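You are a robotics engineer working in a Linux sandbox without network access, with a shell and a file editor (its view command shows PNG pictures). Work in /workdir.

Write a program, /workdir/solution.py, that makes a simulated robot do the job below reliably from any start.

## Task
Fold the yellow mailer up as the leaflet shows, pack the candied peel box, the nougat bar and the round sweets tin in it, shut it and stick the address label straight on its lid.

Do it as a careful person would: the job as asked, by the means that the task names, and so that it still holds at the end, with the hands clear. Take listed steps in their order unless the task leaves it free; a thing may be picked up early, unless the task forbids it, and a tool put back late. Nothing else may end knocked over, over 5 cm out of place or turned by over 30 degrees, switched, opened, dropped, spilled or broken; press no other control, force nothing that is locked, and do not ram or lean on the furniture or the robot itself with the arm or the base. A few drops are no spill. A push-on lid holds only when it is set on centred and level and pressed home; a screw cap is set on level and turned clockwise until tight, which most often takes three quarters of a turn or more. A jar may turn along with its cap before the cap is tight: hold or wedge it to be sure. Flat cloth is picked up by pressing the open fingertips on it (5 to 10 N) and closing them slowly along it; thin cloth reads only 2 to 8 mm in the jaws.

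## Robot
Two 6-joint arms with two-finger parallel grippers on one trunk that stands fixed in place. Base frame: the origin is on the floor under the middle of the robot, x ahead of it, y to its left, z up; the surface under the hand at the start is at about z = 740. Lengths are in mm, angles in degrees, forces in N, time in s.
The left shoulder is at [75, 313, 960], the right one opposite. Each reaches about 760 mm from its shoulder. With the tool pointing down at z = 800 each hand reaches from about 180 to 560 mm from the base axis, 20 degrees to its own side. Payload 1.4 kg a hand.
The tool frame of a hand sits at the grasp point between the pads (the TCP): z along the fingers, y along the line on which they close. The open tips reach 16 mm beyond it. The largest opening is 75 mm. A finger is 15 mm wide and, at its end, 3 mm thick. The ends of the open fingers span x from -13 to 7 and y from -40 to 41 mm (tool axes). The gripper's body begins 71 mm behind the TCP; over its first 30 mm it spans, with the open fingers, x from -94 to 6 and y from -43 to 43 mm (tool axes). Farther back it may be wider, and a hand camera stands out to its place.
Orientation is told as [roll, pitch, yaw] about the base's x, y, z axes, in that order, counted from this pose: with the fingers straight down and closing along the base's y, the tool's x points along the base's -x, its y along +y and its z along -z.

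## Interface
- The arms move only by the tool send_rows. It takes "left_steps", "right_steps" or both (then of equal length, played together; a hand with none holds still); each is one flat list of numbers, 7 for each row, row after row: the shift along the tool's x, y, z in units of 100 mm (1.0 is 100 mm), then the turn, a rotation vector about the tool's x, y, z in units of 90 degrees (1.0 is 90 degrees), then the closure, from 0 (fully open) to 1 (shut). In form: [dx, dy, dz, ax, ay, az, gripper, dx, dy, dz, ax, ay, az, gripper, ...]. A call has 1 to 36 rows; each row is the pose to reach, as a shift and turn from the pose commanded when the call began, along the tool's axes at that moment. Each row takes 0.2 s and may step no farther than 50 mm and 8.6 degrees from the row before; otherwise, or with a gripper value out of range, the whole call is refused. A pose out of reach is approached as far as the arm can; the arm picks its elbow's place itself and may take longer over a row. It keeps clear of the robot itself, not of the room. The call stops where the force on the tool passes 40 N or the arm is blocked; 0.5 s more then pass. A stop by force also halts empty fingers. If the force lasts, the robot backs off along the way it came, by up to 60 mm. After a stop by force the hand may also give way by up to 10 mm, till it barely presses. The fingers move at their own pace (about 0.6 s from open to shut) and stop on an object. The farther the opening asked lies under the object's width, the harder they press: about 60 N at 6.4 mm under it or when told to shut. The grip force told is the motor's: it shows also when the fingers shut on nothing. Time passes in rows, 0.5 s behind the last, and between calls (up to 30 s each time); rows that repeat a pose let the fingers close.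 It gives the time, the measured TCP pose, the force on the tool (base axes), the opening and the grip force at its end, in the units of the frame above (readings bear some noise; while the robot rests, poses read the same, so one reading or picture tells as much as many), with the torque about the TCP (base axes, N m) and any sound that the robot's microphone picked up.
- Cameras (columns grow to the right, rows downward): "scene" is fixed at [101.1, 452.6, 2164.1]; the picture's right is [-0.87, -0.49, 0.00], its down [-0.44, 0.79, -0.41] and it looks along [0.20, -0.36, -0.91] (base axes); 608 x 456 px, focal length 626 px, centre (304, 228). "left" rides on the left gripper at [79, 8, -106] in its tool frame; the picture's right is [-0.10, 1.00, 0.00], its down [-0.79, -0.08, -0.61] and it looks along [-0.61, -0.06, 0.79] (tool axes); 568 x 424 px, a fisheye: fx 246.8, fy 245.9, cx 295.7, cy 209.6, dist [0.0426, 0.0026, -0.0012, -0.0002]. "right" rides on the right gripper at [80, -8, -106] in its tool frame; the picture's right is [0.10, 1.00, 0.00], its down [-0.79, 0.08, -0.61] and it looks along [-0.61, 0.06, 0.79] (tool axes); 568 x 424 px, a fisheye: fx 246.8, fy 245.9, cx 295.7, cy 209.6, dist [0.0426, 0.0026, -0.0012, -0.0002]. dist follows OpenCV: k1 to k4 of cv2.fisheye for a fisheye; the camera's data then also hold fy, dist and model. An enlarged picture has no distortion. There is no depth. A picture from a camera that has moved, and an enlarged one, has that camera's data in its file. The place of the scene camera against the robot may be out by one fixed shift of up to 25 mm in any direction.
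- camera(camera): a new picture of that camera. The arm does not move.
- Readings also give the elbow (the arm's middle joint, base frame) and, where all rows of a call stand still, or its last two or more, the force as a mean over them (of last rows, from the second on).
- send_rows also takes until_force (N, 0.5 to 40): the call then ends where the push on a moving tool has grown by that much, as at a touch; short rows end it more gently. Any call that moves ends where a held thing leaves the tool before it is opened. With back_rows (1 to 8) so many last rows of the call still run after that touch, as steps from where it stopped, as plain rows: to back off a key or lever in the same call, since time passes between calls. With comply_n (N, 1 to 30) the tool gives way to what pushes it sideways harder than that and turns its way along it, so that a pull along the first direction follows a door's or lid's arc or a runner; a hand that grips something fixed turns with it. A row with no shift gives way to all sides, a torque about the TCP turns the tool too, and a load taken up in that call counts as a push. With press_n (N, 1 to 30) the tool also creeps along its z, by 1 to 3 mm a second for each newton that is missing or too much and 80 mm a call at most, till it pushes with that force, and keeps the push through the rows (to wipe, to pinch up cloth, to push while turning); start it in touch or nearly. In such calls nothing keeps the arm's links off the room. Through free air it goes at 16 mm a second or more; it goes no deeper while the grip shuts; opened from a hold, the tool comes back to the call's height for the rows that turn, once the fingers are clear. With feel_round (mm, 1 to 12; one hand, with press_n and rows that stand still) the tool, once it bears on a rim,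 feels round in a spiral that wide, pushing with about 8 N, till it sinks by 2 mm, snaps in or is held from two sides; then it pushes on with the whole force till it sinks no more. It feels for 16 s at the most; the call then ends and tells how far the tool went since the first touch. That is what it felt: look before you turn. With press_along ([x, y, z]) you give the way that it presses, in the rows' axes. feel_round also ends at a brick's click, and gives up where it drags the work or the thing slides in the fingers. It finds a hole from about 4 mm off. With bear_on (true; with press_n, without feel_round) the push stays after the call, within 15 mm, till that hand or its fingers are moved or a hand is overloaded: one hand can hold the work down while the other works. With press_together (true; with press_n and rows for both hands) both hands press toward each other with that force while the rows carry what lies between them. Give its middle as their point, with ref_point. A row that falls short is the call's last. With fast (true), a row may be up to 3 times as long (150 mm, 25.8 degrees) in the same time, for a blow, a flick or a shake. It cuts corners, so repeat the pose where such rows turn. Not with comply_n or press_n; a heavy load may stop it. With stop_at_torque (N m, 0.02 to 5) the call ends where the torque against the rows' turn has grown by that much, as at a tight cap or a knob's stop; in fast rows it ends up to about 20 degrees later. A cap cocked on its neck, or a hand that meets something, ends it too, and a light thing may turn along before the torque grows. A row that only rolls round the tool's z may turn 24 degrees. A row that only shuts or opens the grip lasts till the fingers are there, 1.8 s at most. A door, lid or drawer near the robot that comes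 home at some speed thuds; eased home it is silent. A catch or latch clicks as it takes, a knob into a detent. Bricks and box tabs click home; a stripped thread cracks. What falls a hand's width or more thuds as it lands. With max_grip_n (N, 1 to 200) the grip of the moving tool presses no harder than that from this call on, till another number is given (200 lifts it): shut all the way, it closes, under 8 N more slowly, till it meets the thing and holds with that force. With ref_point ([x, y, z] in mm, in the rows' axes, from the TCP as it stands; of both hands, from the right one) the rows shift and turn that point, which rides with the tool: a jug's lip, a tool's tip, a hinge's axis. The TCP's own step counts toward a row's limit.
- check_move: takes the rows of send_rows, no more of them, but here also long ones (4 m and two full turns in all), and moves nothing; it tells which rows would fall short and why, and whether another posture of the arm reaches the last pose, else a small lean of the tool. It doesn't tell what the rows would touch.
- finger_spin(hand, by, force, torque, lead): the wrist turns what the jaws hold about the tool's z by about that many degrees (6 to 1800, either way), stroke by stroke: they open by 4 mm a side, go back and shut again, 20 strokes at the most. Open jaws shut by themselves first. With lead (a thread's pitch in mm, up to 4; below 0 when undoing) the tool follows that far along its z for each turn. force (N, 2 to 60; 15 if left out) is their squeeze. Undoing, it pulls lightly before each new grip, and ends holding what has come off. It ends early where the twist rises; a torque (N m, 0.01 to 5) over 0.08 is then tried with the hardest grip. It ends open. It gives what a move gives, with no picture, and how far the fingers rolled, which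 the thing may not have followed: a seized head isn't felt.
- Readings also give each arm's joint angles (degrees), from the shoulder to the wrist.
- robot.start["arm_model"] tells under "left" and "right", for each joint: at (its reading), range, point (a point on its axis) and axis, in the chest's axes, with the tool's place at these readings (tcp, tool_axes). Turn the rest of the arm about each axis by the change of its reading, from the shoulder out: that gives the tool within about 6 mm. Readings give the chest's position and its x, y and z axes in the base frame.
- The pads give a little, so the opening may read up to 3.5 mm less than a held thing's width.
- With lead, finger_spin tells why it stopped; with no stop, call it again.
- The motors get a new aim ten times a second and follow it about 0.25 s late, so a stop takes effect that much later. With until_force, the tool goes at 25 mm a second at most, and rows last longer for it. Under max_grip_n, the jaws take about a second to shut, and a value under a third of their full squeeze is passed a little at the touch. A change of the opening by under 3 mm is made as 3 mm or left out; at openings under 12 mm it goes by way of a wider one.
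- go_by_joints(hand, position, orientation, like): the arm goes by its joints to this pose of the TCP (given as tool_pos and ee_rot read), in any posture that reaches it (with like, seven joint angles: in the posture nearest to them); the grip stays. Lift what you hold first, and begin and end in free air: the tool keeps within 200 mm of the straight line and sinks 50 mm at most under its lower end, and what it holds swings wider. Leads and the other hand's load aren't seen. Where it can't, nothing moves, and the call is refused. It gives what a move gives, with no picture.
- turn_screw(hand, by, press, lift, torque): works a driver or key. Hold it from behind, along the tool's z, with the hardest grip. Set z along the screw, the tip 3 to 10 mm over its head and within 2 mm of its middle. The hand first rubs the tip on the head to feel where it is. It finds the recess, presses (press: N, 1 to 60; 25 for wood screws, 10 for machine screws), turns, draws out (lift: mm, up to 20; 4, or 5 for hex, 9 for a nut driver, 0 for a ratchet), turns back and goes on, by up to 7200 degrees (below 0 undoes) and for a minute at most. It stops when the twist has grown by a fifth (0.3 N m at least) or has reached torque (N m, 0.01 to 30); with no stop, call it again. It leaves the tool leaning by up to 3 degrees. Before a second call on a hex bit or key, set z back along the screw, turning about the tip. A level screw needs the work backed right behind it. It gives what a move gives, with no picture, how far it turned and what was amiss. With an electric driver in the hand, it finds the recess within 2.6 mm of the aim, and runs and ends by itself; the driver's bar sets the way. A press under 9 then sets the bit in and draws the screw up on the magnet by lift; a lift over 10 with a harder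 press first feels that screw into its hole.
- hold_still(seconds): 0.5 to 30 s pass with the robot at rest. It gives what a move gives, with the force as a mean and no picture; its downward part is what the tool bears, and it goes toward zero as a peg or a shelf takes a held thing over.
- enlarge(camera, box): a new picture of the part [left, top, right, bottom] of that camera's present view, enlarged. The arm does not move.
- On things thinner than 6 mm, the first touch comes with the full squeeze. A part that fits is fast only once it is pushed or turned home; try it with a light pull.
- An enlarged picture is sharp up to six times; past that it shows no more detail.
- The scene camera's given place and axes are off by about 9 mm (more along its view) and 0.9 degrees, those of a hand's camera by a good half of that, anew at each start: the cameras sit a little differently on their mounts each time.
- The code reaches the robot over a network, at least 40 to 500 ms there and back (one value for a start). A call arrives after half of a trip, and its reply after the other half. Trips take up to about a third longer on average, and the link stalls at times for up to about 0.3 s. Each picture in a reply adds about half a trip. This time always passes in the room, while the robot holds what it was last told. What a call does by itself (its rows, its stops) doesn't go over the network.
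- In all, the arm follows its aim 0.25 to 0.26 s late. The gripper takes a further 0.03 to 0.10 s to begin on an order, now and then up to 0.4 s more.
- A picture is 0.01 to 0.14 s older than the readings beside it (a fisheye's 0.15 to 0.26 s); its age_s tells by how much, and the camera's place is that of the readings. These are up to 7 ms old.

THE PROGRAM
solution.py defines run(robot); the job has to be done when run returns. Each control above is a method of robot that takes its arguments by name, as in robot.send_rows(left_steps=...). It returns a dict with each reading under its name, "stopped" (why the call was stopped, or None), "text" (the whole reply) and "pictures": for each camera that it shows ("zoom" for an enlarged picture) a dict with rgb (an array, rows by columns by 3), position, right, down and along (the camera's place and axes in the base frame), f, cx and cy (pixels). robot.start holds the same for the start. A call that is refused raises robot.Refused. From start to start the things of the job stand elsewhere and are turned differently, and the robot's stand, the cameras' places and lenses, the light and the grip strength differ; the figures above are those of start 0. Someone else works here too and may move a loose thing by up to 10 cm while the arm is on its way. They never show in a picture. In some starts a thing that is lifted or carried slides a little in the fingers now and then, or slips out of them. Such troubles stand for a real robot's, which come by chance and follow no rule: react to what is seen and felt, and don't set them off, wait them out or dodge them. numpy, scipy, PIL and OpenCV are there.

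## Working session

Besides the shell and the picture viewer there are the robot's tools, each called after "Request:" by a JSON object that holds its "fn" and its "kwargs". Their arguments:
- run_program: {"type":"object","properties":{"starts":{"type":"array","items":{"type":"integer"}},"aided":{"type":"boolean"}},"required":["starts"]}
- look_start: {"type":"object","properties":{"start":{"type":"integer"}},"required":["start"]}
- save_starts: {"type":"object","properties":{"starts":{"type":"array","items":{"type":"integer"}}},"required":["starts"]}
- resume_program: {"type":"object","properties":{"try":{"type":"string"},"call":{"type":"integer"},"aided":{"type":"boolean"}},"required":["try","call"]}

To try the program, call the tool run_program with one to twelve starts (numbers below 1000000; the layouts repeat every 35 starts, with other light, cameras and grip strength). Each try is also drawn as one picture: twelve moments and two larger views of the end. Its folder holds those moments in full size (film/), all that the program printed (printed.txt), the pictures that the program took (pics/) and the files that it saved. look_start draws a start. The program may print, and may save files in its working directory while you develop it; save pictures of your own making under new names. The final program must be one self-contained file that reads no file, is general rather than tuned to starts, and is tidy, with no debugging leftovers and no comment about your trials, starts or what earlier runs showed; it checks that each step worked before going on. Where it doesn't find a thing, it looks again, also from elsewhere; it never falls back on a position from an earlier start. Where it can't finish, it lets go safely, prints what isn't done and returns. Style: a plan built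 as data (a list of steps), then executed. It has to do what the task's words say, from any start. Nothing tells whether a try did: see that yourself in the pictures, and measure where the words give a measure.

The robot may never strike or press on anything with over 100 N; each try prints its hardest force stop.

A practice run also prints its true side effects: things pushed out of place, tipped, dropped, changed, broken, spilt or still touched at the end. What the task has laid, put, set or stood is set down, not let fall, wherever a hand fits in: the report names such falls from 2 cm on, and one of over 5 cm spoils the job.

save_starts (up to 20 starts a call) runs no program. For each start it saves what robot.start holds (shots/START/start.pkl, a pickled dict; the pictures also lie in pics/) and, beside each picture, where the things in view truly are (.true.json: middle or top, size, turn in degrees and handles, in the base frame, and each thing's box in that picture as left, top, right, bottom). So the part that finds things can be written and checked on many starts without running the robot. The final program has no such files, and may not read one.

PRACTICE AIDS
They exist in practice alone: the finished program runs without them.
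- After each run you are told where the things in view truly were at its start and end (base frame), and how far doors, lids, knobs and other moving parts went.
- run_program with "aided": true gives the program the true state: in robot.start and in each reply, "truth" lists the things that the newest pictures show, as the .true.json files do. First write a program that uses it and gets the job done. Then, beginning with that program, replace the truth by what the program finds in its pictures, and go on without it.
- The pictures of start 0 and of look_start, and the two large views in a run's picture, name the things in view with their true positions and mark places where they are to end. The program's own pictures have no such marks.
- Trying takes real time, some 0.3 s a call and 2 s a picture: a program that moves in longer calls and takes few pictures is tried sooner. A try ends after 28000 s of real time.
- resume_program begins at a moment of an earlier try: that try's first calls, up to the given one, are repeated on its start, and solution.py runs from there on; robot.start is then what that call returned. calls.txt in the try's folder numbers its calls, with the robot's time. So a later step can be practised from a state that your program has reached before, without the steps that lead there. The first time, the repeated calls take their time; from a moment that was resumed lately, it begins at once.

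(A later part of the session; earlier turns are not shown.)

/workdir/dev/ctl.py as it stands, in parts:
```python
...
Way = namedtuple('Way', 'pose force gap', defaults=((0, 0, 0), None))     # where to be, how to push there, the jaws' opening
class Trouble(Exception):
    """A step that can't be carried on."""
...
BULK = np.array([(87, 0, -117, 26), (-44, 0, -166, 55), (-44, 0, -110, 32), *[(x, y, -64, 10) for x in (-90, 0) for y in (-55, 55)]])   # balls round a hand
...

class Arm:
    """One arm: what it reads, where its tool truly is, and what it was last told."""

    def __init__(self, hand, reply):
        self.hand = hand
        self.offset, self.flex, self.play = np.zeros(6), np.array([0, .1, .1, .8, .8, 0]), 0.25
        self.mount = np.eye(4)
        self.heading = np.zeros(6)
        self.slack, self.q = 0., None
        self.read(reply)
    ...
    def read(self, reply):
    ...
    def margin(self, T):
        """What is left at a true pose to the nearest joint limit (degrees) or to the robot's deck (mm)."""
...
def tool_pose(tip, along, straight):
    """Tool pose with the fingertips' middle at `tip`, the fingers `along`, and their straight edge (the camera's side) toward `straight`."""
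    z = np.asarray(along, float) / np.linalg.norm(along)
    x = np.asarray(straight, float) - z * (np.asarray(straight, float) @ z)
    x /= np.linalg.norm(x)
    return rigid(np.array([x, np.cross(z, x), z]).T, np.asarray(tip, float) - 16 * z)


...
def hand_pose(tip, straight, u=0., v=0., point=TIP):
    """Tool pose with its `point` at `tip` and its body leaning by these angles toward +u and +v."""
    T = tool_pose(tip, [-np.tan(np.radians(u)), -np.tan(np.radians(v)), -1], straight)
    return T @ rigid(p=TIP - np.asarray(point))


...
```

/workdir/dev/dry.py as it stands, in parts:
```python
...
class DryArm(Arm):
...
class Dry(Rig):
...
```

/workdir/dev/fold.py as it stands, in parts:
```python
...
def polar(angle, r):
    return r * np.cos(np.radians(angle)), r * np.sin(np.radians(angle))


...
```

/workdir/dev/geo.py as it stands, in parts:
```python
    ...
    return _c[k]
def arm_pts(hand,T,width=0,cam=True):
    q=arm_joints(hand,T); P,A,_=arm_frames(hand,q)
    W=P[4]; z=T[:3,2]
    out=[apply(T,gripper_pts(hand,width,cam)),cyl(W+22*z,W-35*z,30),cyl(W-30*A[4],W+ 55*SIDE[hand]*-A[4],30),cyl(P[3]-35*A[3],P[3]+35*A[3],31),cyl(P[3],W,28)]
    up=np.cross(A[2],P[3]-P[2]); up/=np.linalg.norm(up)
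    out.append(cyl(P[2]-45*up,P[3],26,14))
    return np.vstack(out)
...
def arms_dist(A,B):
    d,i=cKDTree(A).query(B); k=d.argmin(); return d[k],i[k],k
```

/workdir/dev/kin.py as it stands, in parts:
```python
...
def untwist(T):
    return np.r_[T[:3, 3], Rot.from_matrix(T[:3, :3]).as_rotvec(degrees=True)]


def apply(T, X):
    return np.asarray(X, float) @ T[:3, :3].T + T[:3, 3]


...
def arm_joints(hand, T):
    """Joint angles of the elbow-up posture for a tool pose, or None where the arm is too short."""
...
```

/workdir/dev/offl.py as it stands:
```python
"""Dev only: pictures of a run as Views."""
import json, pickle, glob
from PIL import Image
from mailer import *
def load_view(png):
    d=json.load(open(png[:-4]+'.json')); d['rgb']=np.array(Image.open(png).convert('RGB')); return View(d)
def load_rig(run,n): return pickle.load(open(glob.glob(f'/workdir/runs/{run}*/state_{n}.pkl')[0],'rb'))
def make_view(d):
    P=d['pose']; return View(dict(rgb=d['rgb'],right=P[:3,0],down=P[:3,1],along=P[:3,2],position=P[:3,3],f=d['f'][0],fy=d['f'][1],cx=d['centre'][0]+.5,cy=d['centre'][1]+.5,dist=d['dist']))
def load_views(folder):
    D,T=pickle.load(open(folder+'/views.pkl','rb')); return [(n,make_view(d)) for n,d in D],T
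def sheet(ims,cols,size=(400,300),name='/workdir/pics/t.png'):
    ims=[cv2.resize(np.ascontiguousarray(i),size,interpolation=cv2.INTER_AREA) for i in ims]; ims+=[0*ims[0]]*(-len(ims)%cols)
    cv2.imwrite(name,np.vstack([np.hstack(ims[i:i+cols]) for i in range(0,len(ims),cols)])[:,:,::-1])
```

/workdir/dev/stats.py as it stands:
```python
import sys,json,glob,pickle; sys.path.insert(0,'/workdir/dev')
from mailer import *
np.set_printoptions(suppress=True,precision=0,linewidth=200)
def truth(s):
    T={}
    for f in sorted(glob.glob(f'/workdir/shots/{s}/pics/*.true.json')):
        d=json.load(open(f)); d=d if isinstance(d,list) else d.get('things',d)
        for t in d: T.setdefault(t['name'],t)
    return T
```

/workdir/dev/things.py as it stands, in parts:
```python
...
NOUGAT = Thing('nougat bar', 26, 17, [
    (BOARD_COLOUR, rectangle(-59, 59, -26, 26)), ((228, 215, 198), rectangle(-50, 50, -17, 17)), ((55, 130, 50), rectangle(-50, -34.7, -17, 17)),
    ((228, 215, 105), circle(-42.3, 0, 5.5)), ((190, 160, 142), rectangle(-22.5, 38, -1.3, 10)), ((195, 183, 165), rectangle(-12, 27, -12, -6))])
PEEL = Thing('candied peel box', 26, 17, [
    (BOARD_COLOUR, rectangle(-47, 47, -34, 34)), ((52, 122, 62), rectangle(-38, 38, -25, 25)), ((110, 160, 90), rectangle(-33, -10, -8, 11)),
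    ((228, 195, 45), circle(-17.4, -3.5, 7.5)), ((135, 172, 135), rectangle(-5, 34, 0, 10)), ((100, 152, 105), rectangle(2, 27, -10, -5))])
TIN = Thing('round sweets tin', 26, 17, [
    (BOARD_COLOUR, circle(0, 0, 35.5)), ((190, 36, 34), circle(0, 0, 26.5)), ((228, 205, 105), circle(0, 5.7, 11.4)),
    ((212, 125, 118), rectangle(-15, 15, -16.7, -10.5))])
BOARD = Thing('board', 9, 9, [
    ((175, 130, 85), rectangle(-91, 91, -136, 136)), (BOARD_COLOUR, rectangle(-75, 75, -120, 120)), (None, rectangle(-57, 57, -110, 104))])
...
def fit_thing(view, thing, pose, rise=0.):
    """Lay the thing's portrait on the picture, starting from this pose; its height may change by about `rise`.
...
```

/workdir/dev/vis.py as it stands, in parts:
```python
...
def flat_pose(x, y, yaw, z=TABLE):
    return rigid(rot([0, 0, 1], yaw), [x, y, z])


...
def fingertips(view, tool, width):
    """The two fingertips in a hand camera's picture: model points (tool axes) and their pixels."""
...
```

```bash
cd /workdir; cat > /tmp/r2.py <<'EOF'
import sys,time; sys.path.insert(0,'/workdir/dev')
from offl import *
import things
from things import *
np.set_printoptions(suppress=True,precision=1,linewidth=200)
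def lin(rgb):
    r,g,b=np.moveaxis(np.asarray(rgb,np.float32)/150,-1,0); return np.stack([r-g,b-g,.6*g],-1)
for f in sorted(glob.glob('/workdir/runs/052*')):
    V,T=load_views(f); V=dict(V); rig=pickle.load(open(glob.glob(f+'/state*')[0],'rb')); m=T['yellow mailer']; T['board']=T['order board']
    G=rig.box@inv(flat_pose(*m['centre'][:2],m['yaw']))
    for th in (NOUGAT,PEEL,TIN):
        v=V[th.name]; s=f'{f[-2:]} {th.name[:6]:6}'
        for tn in (tones,lin):
          things.tones=tn
          for k in (th,BOARD):
            t=T[k.name]; P=G@flat_pose(*t['centre'][:2],t['yaw'],740+k.top)
            E=lambda A:'(%5.1f,%5.1f,%5.1f)'%tuple(untwist(inv(P)@A)[[0,1,2]])
            B,q=fit_thing(v,k,P,8); s+=f' {E(B)} {q:.2f}'
        print(s)
EOF
python3 /tmp/r2.py
```

```text
t1 nougat ( -9.0, -3.0, -8.8) 0.84 (-14.1, -1.7, -4.8) 0.19 (-10.1, -2.9, -9.7) 0.80 (-11.9, -6.5,  5.1) 0.21
t1 candie ( -5.2, -3.8, -6.8) 0.91 (-14.0,  1.0, -0.6) 0.13 ( -5.9, -3.7, -7.3) 0.91 (-10.3, -5.9,  6.9) 0.24
t1 round  ( -4.4, -4.5, -6.2) 0.76 (-10.7, -4.3, -0.9) 0.32 ( -3.8, -4.5, -5.8) 0.87 (-11.7, -1.9,  3.6) 0.25
t4 nougat ( -3.8, -2.2, -3.7) 0.80 (-12.3,  3.2, -6.0) 0.17 ( -3.2, -2.1, -3.3) 0.76 ( -8.9, -6.9, 10.9) 0.22
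t4 candie ( -5.4, -1.1, -5.4) 0.89 (-15.3, -0.1, -2.4) 0.20 ( -5.6, -1.0, -5.3) 0.84 ( -8.8, -8.9,  5.1) 0.21
t4 round  ( -4.8, -0.7, -4.6) 0.92 ( -9.3, -0.2, -2.8) 0.43 ( -4.8, -0.7, -4.7) 0.88 ( -9.9,  0.4, -2.3) 0.37
t8 nougat (-15.3, -4.9, -6.2) 0.83 (-26.4,-10.9, -6.0) 0.16 (-13.6, -4.5, -5.3) 0.81 (-10.8, -7.5,  9.0) 0.16
t8 candie ( -8.3, -5.1, -4.8) 0.91 ( -7.3, -3.7,  0.9) 0.33 ( -8.6, -5.1, -4.7) 0.91 ( -7.7,-10.2,  6.1) 0.32
t8 round  ( -5.7, -3.2, -2.3) 0.76 ( -2.8, -2.9,  2.2) 0.49 ( -5.7, -3.3, -2.3) 0.82 ( -5.1, -2.0,  2.9) 0.41
```

```bash
cd /workdir; python3 - <<'EOF'
s=open('dev/ctl.py').read()
s=s.replace('''class Arm:
''','''def hand_balls(gap):
    """Balls that stand for a hand with this opening, all but its fingertips."""
    edges = [(x, side * (gap + thick) / 2, z, thick / 2) for side in (-1, 1)
             for x, z, thick in ((2, -12, 8), (-31, -12, 8), (-1, -32, 15), (-52, -34, 15), (-5, -52, 25), (-45, -56, 25), (-85, -58, 25))]
    return np.vstack([BULK, edges])


def clearance(T, gap, frame, low, high):
    """How far a hand at this pose keeps from a block with these corners in that frame."""
    balls = hand_balls(gap)
    at = apply(inv(frame) @ T, balls[:, :3])
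    return float(np.min(np.linalg.norm(np.maximum(np.maximum(low - at, at - high), 0), axis=1) - balls[:, 3]))


class Arm:
''',1)
open('dev/ctl.py','w').write(s)
EOF
cat > dev/label.py <<'EOF'
from goods import *

FEEDER = np.array([(-60, -16, -75), (60, 102, -1)])       # its corners, from the label
LABEL_PLACE = flat_pose(20, 2.7, 0, 75.7)                 # on the shut mailer
Grip = namedtuple('Grip', 'turn camera taking laying')    # how the jaws lie on the label, and their pitch for taking and laying it


def label_way(grip, pitch, v, z, gap=0):
    """The jaws astride the label's near end, with the tip of the lower finger's pad at this place."""
    R = rot([1, 0, 0], -pitch) @ rot([0, 0, 1], grip.turn)
    return Way(tool_pose([0, v, z] + R @ [0, 0, gap / 2], R @ [0, 1, 0], R @ [grip.camera, 0, 0]), gap=gap)


def taking_ways(grip, pitch):
    """Look, get under the overhanging end, bend it up against the pad, shut, lift."""
    reach, rise = polar(pitch, 1)
    under = -39 + min(8 * reach / rise, 10)
    return [label_way(grip, pitch, *at) for at in [(-72, 8, 30), (under - 10, -8, 30), (under, -8, 30), (under + 1, -2, 30),
                                                   (-25 - 11 * reach + 2 * reach ** 4, 6 * rise, 24), (-23 - 7 * reach, 10 * rise, 16),
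                                                   (-20 - 7 * reach, 11 * rise), (-18, 35), (-18, 90)]]


def laying_ways(grip, pitch, free=68.5):
    """Hover, touch the far end down and sink, leaving the label a little slack; then open and draw the fingers out."""
    reach, rise = polar(pitch, free)
    sinking = [(40 - free + short * (free - reach) + slack, max(height * rise, 4 + rise / 8))
               for height, short, slack in ((1, 1, -1), (0.85, 0.69, -1), (0.69, 0.47, 0), (0.46, 0.3, 1.5), (0.25, 0.17, 2), (0, 0.13, 2))]
    v, z = sinking[-1]
    return [label_way(grip, pitch, *at) for at in [(39 - reach, rise + 16), *sinking, (v, z - 2, 14), (v - 22, z, 14), (v - 30, z + 14, 14)]]


def choose_grip(rig, label):
    """The flattest and straightest way for the right hand both to take the label and to lay it."""
    arm, place = rig.arm['right'], rig.mailer.pose @ LABEL_PLACE

    def flattest(grip, ways, frame, block):
        def cost(pitch):
            poses = [(frame @ way.pose, way.gap) for way in ways(grip, pitch)]
            spare = min(min(arm.margin(T) - 14, clearance(T, gap, frame, *block) - 5) for T, gap in poses[:2] + poses[-3:])
            return pitch + 10 * max(-spare, 0)
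        return min((cost(pitch), pitch) for pitch in range(36, 91, 6))
    choices = []
    for grip in (Grip(turn, camera, 0, 0) for turn in range(-30, 46, 15) for camera in (1, -1)):
        taking, laying = flattest(grip, taking_ways, label, FEEDER), flattest(grip, laying_ways, place, ((-110, -58, -76), (70, 54, 0)))
        choices.append((1.5 * taking[0] + laying[0] + abs(grip.turn) / 2, grip._replace(taking=taking[1], laying=laying[1])))
    return min(choices)


def presser_pose(u, v, z):
    return hand_pose([u, v, z], [-1, 0, 0], -22, 0)
EOF
cat > dev/goods.py <<'EOF'
from lid import *
from things import *
EOF
cat > /tmp/d.py <<'EOF'
import sys,time; sys.path.insert(0,'/workdir/dev')
from dry import *
from label import *
from stats import truth
r=Dry(400,10)
cases=[(s,*t['centre'][:2],t['yaw']) for s in range(20) for t in [truth(s).get('address label')] if t]+[(-1,x,y,a) for x in (270,470) for y in (-240,-360,-500) for a in (-55,-90,-125)]
for s,x,y,a in cases:
    L=flat_pose(x,y,a,815); t=time.time(); c,g=choose_grip(r,L); t=time.time()-t; P=r.box@LABEL_PLACE; A=r.arm['right']
    lay=laying_ways(g,g.laying); tk=taking_ways(g,g.taking)
    print(s,x,y,a,round(c),tuple(g),'m',round(min(A.margin(L@w.pose) for w in tk)),round(min(A.margin(P@w.pose) for w in lay)),'z',round(min(arm_pts('right',L@w.pose,w.gap)[:,2].min()-740 for w in tk)),
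      'arms',round(arms_dist(arm_pts('left',P@presser_pose(0,24,0),0),arm_pts('right',P@lay[-3].pose,14))[0]))
print(t)
EOF
python3 /tmp/d.py
```

```text
0 373.0 -462.0 -88.0 225 (30, -1, 36, 42) m 29 3 z 54 arms 22
1 409.0 -397.0 -105.0 142 (-15, 1, 66, 36) m 18 20 z 65 arms 25
2 364.0 -429.0 -81.0 225 (30, -1, 36, 42) m 29 3 z 54 arms 22
3 469.0 -386.0 -90.0 132 (0, 1, 60, 42) m 17 33 z 66 arms 22
4 332.0 -235.0 -85.0 160 (-15, 1, 78, 36) m 18 20 z 65 arms 25
5 383.0 -334.0 -84.0 159 (0, 1, 78, 42) m 16 33 z 67 arms 22
6 416.0 -367.0 -83.0 152 (-15, 1, 72, 36) m 14 20 z 65 arms 25
7 446.0 -431.0 -78.0 225 (30, -1, 36, 42) m 29 3 z 54 arms 22
8 448.0 -449.0 -55.0 268 (15, -1, 36, 36) m 16 -3 z 64 arms 32
9 381.0 -294.0 -79.0 159 (0, 1, 78, 42) m 16 33 z 67 arms 22
10 345.0 -496.0 -62.0 306 (15, -1, 48, 36) m 13 -3 z 64 arms 32
11 335.0 -306.0 -115.0 124 (-15, 1, 54, 36) m 15 20 z 64 arms 25
12 327.0 -414.0 -68.0 271 (30, -1, 42, 42) m 12 3 z 56 arms 22
13 346.0 -302.0 -90.0 163 (-15, 1, 78, 36) m 14 20 z 65 arms 25
14 438.0 -421.0 -90.0 142 (-15, 1, 66, 36) m 16 20 z 65 arms 25
15 343.0 -397.0 -119.0 150 (-15, 1, 66, 36) m 13 20 z 65 arms 25
16 276.0 -376.0 -100.0 370 (-15, 1, 90, 36) m 1 20 z 65 arms 25
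17 287.0 -336.0 -120.0 160 (-15, 1, 78, 36) m 16 20 z 65 arms 25
18 371.0 -424.0 -82.0 225 (30, -1, 36, 42) m 25 3 z 54 arms 22
19 437.0 -338.0 -95.0 134 (-15, 1, 60, 36) m 15 20 z 65 arms 25
-1 270 -240 -55 236 (45, -1, 48, 48) m 16 5 z 36 arms 17
-1 270 -240 -90 402 (0, 1, 90, 42) m -1 33 z 67 arms 22
-1 270 -240 -125 173 (-15, 1, 84, 36) m 14 20 z 65 arms 25
-1 270 -360 -55 295 (15, -1, 54, 36) m 18 -3 z 64 arms 32
-1 270 -360 -90 395 (45, -1, 48, 48) m 3 5 z 36 arms 17
-1 270 -360 -125 173 (-15, 1, 84, 36) m 14 20 z 65 arms 25
-1 270 -500 -55 396 (0, -1, 36, 90) m 14 -11 z 65 arms 0
-1 270 -500 -90 247 (30, -1, 42, 42) m 13 3 z 56 arms 22
-1 270 -500 -125 168 (0, 1, 84, 42) m 14 33 z 67 arms 22
-1 470 -240 -55 202 (-30, 1, 66, 42) m 14 11 z 63 arms 17
-1 470 -240 -90 108 (-15, 1, 42, 36) m 14 20 z 64 arms 25
-1 470 -240 -125 96 (0, 1, 36, 42) m 36 33 z 65 arms 22
-1 470 -360 -55 268 (15, -1, 36, 36) m 33 -3 z 64 arms 32
-1 470 -360 -90 132 (0, 1, 60, 42) m 16 33 z 66 arms 22
-1 470 -360 -125 96 (0, 1, 36, 42) m 15 33 z 65 arms 22
-1 470 -500 -55 396 (0, -1, 36, 90) m 34 -11 z 65 arms 0
-1 470 -500 -90 178 (-15, 1, 48, 36) m 10 20 z 64 arms 25
-1 470 -500 -125 98 (-15, 1, 36, 36) m 19 20 z 64 arms 25
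0.374514102935791
```

```bash
cd /workdir; python3 - <<'EOF'
s=open('dev/label.py').read()
s=s.replace("(-72, 8, 30), (under - 10, -8, 30)","(-56, 14, 30), (under - 10, -8, 30)")
s=s.replace("max(height * rise, 4 + rise / 8))\n               for height, short, slack in ((1, 1, -1), (0.85, 0.69, -1), (0.69, 0.47, 0), (0.46, 0.3, 1.5), (0.25, 0.17, 2), (0, 0.13, 2))]",
 "height * rise)\n               for height, short, slack in ((1, 1, -1), (0.85, 0.69, -1), (0.69, 0.47, 0), (0.42, 0.28, 1.5))]")
s=s.replace("arm.margin(T) - 14","arm.margin(T) - 10").replace("range(-30, 46, 15)","range(-75, 91, 15)").replace("for pitch in range(36, 91, 6))","for pitch in range(30 if ways is laying_ways else 12, 91, 6))").replace("return pitch + 10 *","return max(pitch, 30 + pitch / 3) + 10 *")
open('dev/label.py','w').write(s)
EOF
python3 /tmp/d.py
```

```text
0 373.0 -462.0 -88.0 180 (-30, 1, 78, 36) m 14 14 z 64 arms 18
1 409.0 -397.0 -105.0 123 (-30, 1, 42, 36) m 10 14 z 56 arms 18
2 364.0 -429.0 -81.0 183 (30, -1, 12, 42) m 11 3 z 39 arms 15
3 469.0 -386.0 -90.0 122 (15, 1, 48, 36) m 11 19 z 64 arms 26
4 332.0 -235.0 -85.0 147 (-30, 1, 60, 36) m 18 14 z 63 arms 18
5 383.0 -334.0 -84.0 150 (0, 1, 72, 36) m 13 20 z 66 arms 22
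6 416.0 -367.0 -83.0 141 (0, 1, 66, 36) m 13 20 z 66 arms 22
7 446.0 -431.0 -78.0 154 (-30, 1, 60, 36) m 10 14 z 63 arms 18
8 448.0 -449.0 -55.0 204 (15, -1, 24, 30) m 13 0 z 60 arms 31
9 381.0 -294.0 -79.0 149 (15, 1, 66, 36) m 10 19 z 65 arms 26
10 345.0 -496.0 -62.0 211 (15, -1, 36, 30) m 10 0 z 64 arms 31
11 335.0 -306.0 -115.0 122 (-15, 1, 48, 36) m 12 25 z 64 arms 20
12 327.0 -414.0 -68.0 195 (30, -1, 36, 42) m 10 3 z 54 arms 15
13 346.0 -302.0 -90.0 147 (-30, 1, 60, 36) m 11 14 z 63 arms 18
14 438.0 -421.0 -90.0 123 (0, 1, 54, 36) m 10 20 z 66 arms 22
15 343.0 -397.0 -119.0 120 (-30, 1, 36, 36) m 13 14 z 54 arms 18
16 276.0 -376.0 -100.0 177 (0, 1, 90, 36) m 11 20 z 67 arms 22
17 287.0 -336.0 -120.0 129 (-30, 1, 48, 36) m 15 14 z 59 arms 18
18 371.0 -424.0 -82.0 180 (-30, 1, 78, 36) m 10 14 z 64 arms 18
19 437.0 -338.0 -95.0 123 (-30, 1, 42, 36) m 13 14 z 56 arms 18
-1 270 -240 -55 193 (45, -1, 48, 42) m 16 5 z 36 arms 15
-1 270 -240 -90 177 (0, 1, 90, 36) m 11 20 z 67 arms 22
-1 270 -240 -125 138 (-30, 1, 54, 36) m 10 14 z 62 arms 18
-1 270 -360 -55 213 (30, -1, 54, 42) m 10 3 z 62 arms 15
-1 270 -360 -90 210 (0, 1, 90, 36) m 8 20 z 67 arms 22
-1 270 -360 -125 129 (-30, 1, 48, 36) m 15 14 z 59 arms 18
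-1 270 -500 -55 261 (0, 1, 18, 36) m -1 20 z 61 arms 22
-1 270 -500 -90 195 (30, -1, 36, 42) m 12 3 z 54 arms 15
-1 270 -500 -125 159 (0, 1, 78, 36) m 12 20 z 67 arms 22
-1 470 -240 -55 136 (-15, 1, 54, 36) m 10 25 z 64 arms 20
-1 470 -240 -90 108 (-30, 1, 12, 36) m 14 14 z 39 arms 18
-1 470 -240 -125 93 (0, 1, 12, 36) m 15 20 z 51 arms 22
-1 470 -360 -55 201 (15, -1, 18, 30) m 15 0 z 53 arms 31
-1 470 -360 -90 122 (-15, 1, 48, 36) m 10 25 z 64 arms 20
-1 470 -360 -125 99 (0, 1, 24, 36) m 11 20 z 65 arms 22
-1 470 -500 -55 246 (-30, 1, 18, 36) m 1 14 z 43 arms 18
-1 470 -500 -90 122 (-15, 1, 48, 36) m 11 25 z 64 arms 20
-1 470 -500 -125 104 (-15, 1, 18, 36) m 12 25 z 53 arms 20
0.8452935218811035
```

```bash
cd /workdir; cat > /tmp/d2.py <<'EOF'
import sys,time; sys.path.insert(0,'/workdir/dev')
from dry import *
from label import *
np.set_printoptions(precision=0)
A=DryArm('right')
for y,yaw in ((10,-90),(-40,-90),(10,-75)):
  P=flat_pose(400,y,yaw)@LABEL_PLACE; print('box',y,yaw)
  for turn in (0,15,30,45,60,75):
    g=Grip(turn,-1,0,0); s=f'{turn:3d}'
    for p in (24,36,48,60):
        W=laying_ways(g,p); s+=f" | m{min(A.margin(P@w.pose) for w in W):4.0f} c{min(clearance(P@w.pose,w.gap,P,(-110,-58,-76),(70,54,0)) for w in W):4.0f}"
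    print(s,arm_joints('right',P@laying_ways(g,36)[4].pose))
for x,y,a in ((448,-449,-55),(345,-496,-62),(276,-376,-100)):
  L=flat_pose(x,y,a,815); print(x,y,a)
  for cam,turn in ((1,-30),(1,0),(1,30),(-1,0),(-1,30),(-1,45),(-1,60),(-1,75)):
    g=Grip(turn,cam,0,0); print(cam,turn,[round(min(A.margin(L@w.pose) for w in taking_ways(g,p))) for p in (12,24,36,48,60,72,84)],arm_joints('right',L@taking_ways(g,48)[2].pose))
EOF
python3 /tmp/d2.py
```

```text
box 10 -90
  0 | m -20 c  13 | m -17 c  24 | m -18 c  34 | m -17 c  41 [ 55.  21. 139. -18. 132. 130.]
 15 | m -10 c  10 | m  -3 c  19 | m  -7 c  27 | m  -8 c  33 [ 47.  21. 149. -42. 113. 118.]
 30 | m -13 c   2 | m   1 c  12 | m   1 c  19 | m  -2 c  24 [ 38.  27. 153. -59.  92. 111.]
 45 | m  -6 c  -4 | m   2 c   1 | m   5 c   6 | m   1 c  11 [ 28.  36. 151. -70.  70. 107.]
 60 | m  -6 c  -8 | m   9 c  -8 | m   5 c  -8 | m   1 c  -6 [ 22.  46. 143. -76.  49. 107.]
 75 | m  -6 c  -9 | m   3 c  -8 | m  -0 c  -8 | m  -7 c  -8 [ 18.  56. 133. -82.  31. 110.]
box -40 -90
  0 | m -20 c  13 | m -10 c  24 | m -12 c  34 | m -11 c  41 [ 49.  15. 150. -27. 127. 124.]
 15 | m -10 c  10 | m  -2 c  19 | m  -0 c  27 | m  -1 c  33 [ 39.  17. 158. -49. 107. 113.]
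 30 | m -19 c   2 | m  -5 c  12 | m   2 c  19 | m   5 c  24 [ 28.  25. 159. -63.  83. 106.]
 45 | m -10 c  -4 | m  -2 c   1 | m   3 c   6 | m   9 c  11 [ 18.  35. 155. -71.  61. 102.]
 60 | m  -7 c  -8 | m   5 c  -8 | m   8 c  -8 | m  10 c  -6 [ 12.  44. 147. -74.  41. 101.]
 75 | m  -4 c  -9 | m   7 c  -8 | m   8 c  -8 | m   4 c  -8 [  9.  54. 136. -77.  23. 104.]
box 10 -75
  0 | m   0 c  13 | m   6 c  24 | m   4 c  34 | m   3 c  41 [ 47.  19. 146. -35. 115. 110.]
 15 | m  -2 c  10 | m   4 c  19 | m  12 c  27 | m  11 c  33 [ 37.  22. 150. -47.  93. 103.]
 30 | m   1 c   2 | m   5 c  12 | m  14 c  19 | m  17 c  24 [ 28.  28. 148. -53.  70.  98.]
 45 | m   8 c  -4 | m  11 c   1 | m  18 c   6 | m  21 c  11 [ 21.  36. 141. -54.  50.  94.]
 60 | m  14 c  -8 | m  21 c  -8 | m  25 c  -8 | m  25 c  -6 [ 17.  45. 131. -52.  32.  92.]
 75 | m  14 c  -9 | m  13 c  -8 | m  13 c  -8 | m  13 c  -8 [ 16.  54. 119. -48.  15.  91.]
448 -449 -55
1 -30 [-36, -11, -12, -18, -22, -24, -24] [ -26.   21.  155.  -44.   75. -132.]
1 0 [-61, -55, -50, -46, -41, -37, -32] [ -38.   22.  127.   16.   50. -158.]
1 30 [-26, -21, -39, -52, -61, -54, -44] [-42.  49.  82.  78.  47. 170.]
-1 0 [10, 22, 34, 42, 34, 26, 17] [-42.  37. 102.  29.  49.  17.]
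-1 30 [-99, -99, -25, -99, -99, -99, -99] [-41.  75.  39.  94.  47.  -9.]
-1 45 [-99, -99, -99, -99, -99, -99, -99] None
-1 60 [-99, -99, -99, -99, -99, -99, -99] None
-1 75 [-99, -99, -99, -99, -99, -99, -99] None
345 -496 -62
1 -30 [-45, -24, -27, -31, -33, -33, -33] [ -47.   13.  169.  -46.   65. -143.]
1 0 [-28, -49, -60, -60, -56, -48, -41] [ -58.   16.  136.   25.   48. -175.]
1 30 [-24, -15, -27, -41, -54, -62, -51] [-59.  42.  97.  77.  53. 159.]
-1 0 [11, 22, 34, 36, 33, 29, 24] [-59.  30. 113.  34.  48.   4.]
-1 30 [-37, -24, -15, -11, -10, -11, -15] [-56.  61.  68.  85.  51. -18.]
-1 45 [-99, -99, -45, -40, -39, -99, -99] [-53.  84.  32. 114.  55. -26.]
-1 60 [-99, -99, -99, -99, -99, -99, -99] None
-1 75 [-99, -99, -99, -99, -99, -99, -99] None
276 -376 -100
1 -30 [-55, -55, -50, -25, -10, -1, 11] [ 29.   3. 168.  -3. 139. -45.]
1 0 [-125, -109, -50, -24, -15, -10, 6] [ -5. -54. 183.  10.  93. -87.]
1 30 [-55, -57, -55, -44, -26, -13, -5] [ -57.  -14.  167.   24.   40. -147.]
-1 0 [-85, -55, -32, -18, -10, -10, 7] [-54. -27. 176.  -2.  62.  54.]
-1 30 [-26, -26, -8, -10, -10, -10, -2] [-66.  16. 150.  22.  40.  19.]
-1 45 [-26, -26, -9, -4, -9, -8, -3] [-65.  34. 134.  43.  37.   2.]
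-1 60 [-23, -18, -12, 6, 6, 6, 5] [-62.  50. 117.  64.  37. -14.]
-1 75 [-18, -14, -10, -8, -6, -6, -6] [-58.  66. 102.  85.  39. -29.]
```

```bash
cd /workdir; cat > dev/label.py <<'EOF'
from goods import *

FEEDER = np.array([(-60, -16, -75), (60, 102, -1)])       # its corners, from the label
LABEL_PLACE = flat_pose(20, 2.7, 0, 75.7)                 # on the shut mailer
Grip = namedtuple('Grip', 'side turn camera taking laying')    # how the jaws lie on the label, and their pitch for taking and laying it


def label_way(grip, pitch, v, z, gap=0):
    """The jaws astride the label's near end, with the tip of the lower finger's pad at this place."""
    R = rot([1, 0, 0], -pitch) @ rot([0, 0, 1], grip.turn)
    return Way(tool_pose([0, v, z] + R @ [0, 0, gap / 2], R @ [0, 1, 0], R @ [grip.camera, 0, 0]), gap=gap)


def taking_ways(grip, pitch):
    """Look, get the lower pad under the overhanging end, bend the end up till it lies on the pad, shut, lift."""
    c, s = polar(pitch, 1)
    wide = max(30, (10 * s + 7) / c)
    at = lambda bent, off: (-20 - polar(bent, 20)[0] + 10 * c + off * s, polar(bent, 20)[1] - 10 * s + off * c)
    under = at(0, -6)
    return [label_way(grip, pitch, *place) for place in [
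        (-56, 14, wide), (-48, under[1], wide), (*under, wide), (*at(0, 1), wide), (*at(pitch / 3, 1), wide), (*at(pitch * 2 / 3, 1), wide * 2 / 3),
        (*at(pitch, 0), 14), at(pitch, 0), (-20, 35), (-20, 90)]]


def laying_ways(grip, pitch, free=70.):
    """Hover, touch the far end down and sink, leaving the label a little slack; then open and draw the fingers out."""
    reach, rise = polar(pitch, free)
    sinking = [(40 - free + short * (free - reach) + slack, height * rise)
               for height, short, slack in ((1, 1, -1), (0.85, 0.69, -1), (0.69, 0.47, 0), (0.42, 0.28, 1.5))]
    v, z = sinking[-1]
    return [label_way(grip, pitch, *at) for at in [(39 - reach, rise + 16), *sinking, (v, z - 2, 14), (v - 20, z, 14), (v - 26, z + 14, 14)]]


def choose_grip(rig, label, yaws):
    """The flattest and straightest way for a hand both to take the label and to lay it, and by which of `yaws` to turn the mailer for that."""
    def flattest(grip, ways, pitches, frame, block):
        def cost(pitch):
            poses = [(frame @ way.pose, way.gap) for way in ways(grip, pitch)]
            spare = min(min(rig.arm[HAND[grip.side]].margin(T) - 11, clearance(T, gap, frame, *block) - 4) for T, gap in poses[:2] + poses[-3:])
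            return max(pitch, 36 + pitch / 4) + 8 * max(-spare, 0)
        return min((cost(pitch), pitch) for pitch in pitches)
    choices = []
    for grip in (Grip(side, turn, camera, 0, 0) for side, camera in ((1, 1), (1, -1), (-1, -1)) for turn in range(-60, 61, 15)):
        taking = flattest(grip, taking_ways, range(24, 73, 6), label, FEEDER)
        for yaw in yaws if taking[0] < 250 else ():
            place = rig.mailer.pose @ flat_pose(0, yaw * 0.7, yaw, 0) @ LABEL_PLACE
            laying = flattest(grip, laying_ways, range(30, 67, 6), place, ((-110, -58, -76), (70, 54, 0)))
            choices.append((taking[0] + laying[0] + grip.turn ** 2 / 100 + 15 * bool(yaw) + yaw / 10,
                            grip._replace(taking=taking[1], laying=laying[1]), yaw))
    if not choices:
        raise Trouble('no hand reaches the label')
    return min(choices)


def presser_pose(side, u, v, z):
    return hand_pose([u, v, z], [side, 0, 0], side * 22, 0)
EOF
python3 - <<'EOF'
s=open('/tmp/d.py').read()
s=s.replace("c,g=choose_grip(r,L)","c,g,yw=choose_grip(r,L,(0,15,28))").replace("P=r.box@LABEL_PLACE; A=r.arm['right']","P=r.box@flat_pose(0,.7*yw,yw,0)@LABEL_PLACE; h=HAND[g.side]; A=r.arm[h]").replace("tuple(g),","tuple(g),yw,").replace("arm_pts('right'","arm_pts(h").replace("arm_pts('left',P@presser_pose(","arm_pts(HAND[-g.side],P@presser_pose(-g.side,")
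open('/tmp/d.py','w').write(s)
EOF
python3 /tmp/d.py
```

```text
0 373.0 -462.0 -88.0 109 (1, 15, -1, 30, 36) 28 m 15 13 z 62 arms 30
1 409.0 -397.0 -105.0 102 (1, -30, 1, 48, 36) 0 m 15 14 z 55 arms 19
2 364.0 -429.0 -81.0 110 (1, 15, -1, 36, 36) 28 m 13 13 z 62 arms 30
3 469.0 -386.0 -90.0 99 (1, 15, 1, 48, 36) 0 m 11 20 z 61 arms 27
4 332.0 -235.0 -85.0 110 (-1, -30, -1, 54, 36) 0 m 11 15 z 60 arms 28
5 383.0 -334.0 -84.0 114 (1, 30, -1, 30, 30) 28 m 15 16 z 49 arms 32
6 416.0 -367.0 -83.0 110 (1, 15, -1, 36, 36) 28 m 13 13 z 62 arms 30
7 446.0 -431.0 -78.0 106 (1, 0, -1, 24, 42) 28 m 14 17 z 63 arms 22
8 448.0 -449.0 -55.0 106 (1, 0, -1, 24, 42) 28 m 22 17 z 63 arms 22
9 381.0 -294.0 -79.0 114 (1, 30, -1, 30, 30) 28 m 12 16 z 49 arms 32
10 345.0 -496.0 -62.0 106 (1, 0, -1, 24, 42) 28 m 22 17 z 63 arms 22
11 335.0 -306.0 -115.0 95 (1, -15, 1, 48, 36) 0 m 12 25 z 61 arms 21
12 327.0 -414.0 -68.0 113 (1, 15, -1, 48, 36) 28 m 13 13 z 61 arms 30
13 346.0 -302.0 -90.0 114 (1, -30, 1, 60, 36) 0 m 11 14 z 60 arms 19
14 438.0 -421.0 -90.0 105 (1, 0, 1, 60, 36) 0 m 13 20 z 62 arms 23
15 343.0 -397.0 -119.0 100 (1, -30, 1, 42, 36) 0 m 14 14 z 53 arms 19
16 276.0 -376.0 -100.0 174 (1, -30, 1, 72, 36) 0 m 5 14 z 60 arms 19
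17 287.0 -336.0 -120.0 102 (1, -30, 1, 48, 36) 0 m 12 14 z 55 arms 19
18 371.0 -424.0 -82.0 110 (1, 15, -1, 36, 36) 28 m 20 13 z 62 arms 30
19 437.0 -338.0 -95.0 100 (1, -30, 1, 42, 36) 0 m 13 14 z 53 arms 19
-1 270 -240 -55 118 (1, 30, -1, 48, 30) 28 m 12 16 z 55 arms 32
-1 270 -240 -90 225 (-1, -60, -1, 72, 54) 0 m 3 12 z 42 arms 2
-1 270 -240 -125 113 (1, -15, 1, 66, 36) 0 m 14 25 z 61 arms 21
-1 270 -360 -55 119 (1, 15, -1, 54, 36) 28 m 14 13 z 61 arms 30
-1 270 -360 -90 225 (-1, -60, -1, 72, 54) 0 m 3 12 z 42 arms 2
-1 270 -360 -125 102 (1, -30, 1, 48, 36) 0 m 12 14 z 55 arms 19
-1 270 -500 -55 107 (1, -15, -1, 24, 36) 28 m 23 14 z 63 arms 26
-1 270 -500 -90 107 (1, 15, -1, 24, 36) 28 m 14 13 z 59 arms 30
-1 270 -500 -125 118 (1, 30, -1, 48, 30) 28 m 12 16 z 55 arms 32
-1 470 -240 -55 107 (1, 15, -1, 24, 36) 28 m 26 13 z 59 arms 30
-1 470 -240 -90 89 (-1, -15, -1, 24, 36) 0 m 23 20 z 63 arms 27
-1 470 -240 -125 87 (-1, 0, -1, 24, 36) 0 m 41 20 z 63 arms 23
-1 470 -360 -55 106 (1, 0, -1, 24, 42) 28 m 26 17 z 63 arms 22
-1 470 -360 -90 99 (1, 0, 1, 54, 36) 0 m 14 20 z 62 arms 23
-1 470 -360 -125 88 (1, 0, 1, 30, 36) 0 m 14 20 z 63 arms 23
-1 470 -500 -55 106 (1, 0, -1, 24, 42) 28 m 22 17 z 63 arms 22
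-1 470 -500 -90 97 (1, -15, 1, 48, 36) 0 m 11 25 z 61 arms 21
-1 470 -500 -125 89 (1, -15, 1, 24, 36) 0 m 15 25 z 59 arms 21
0.7706034183502197
```

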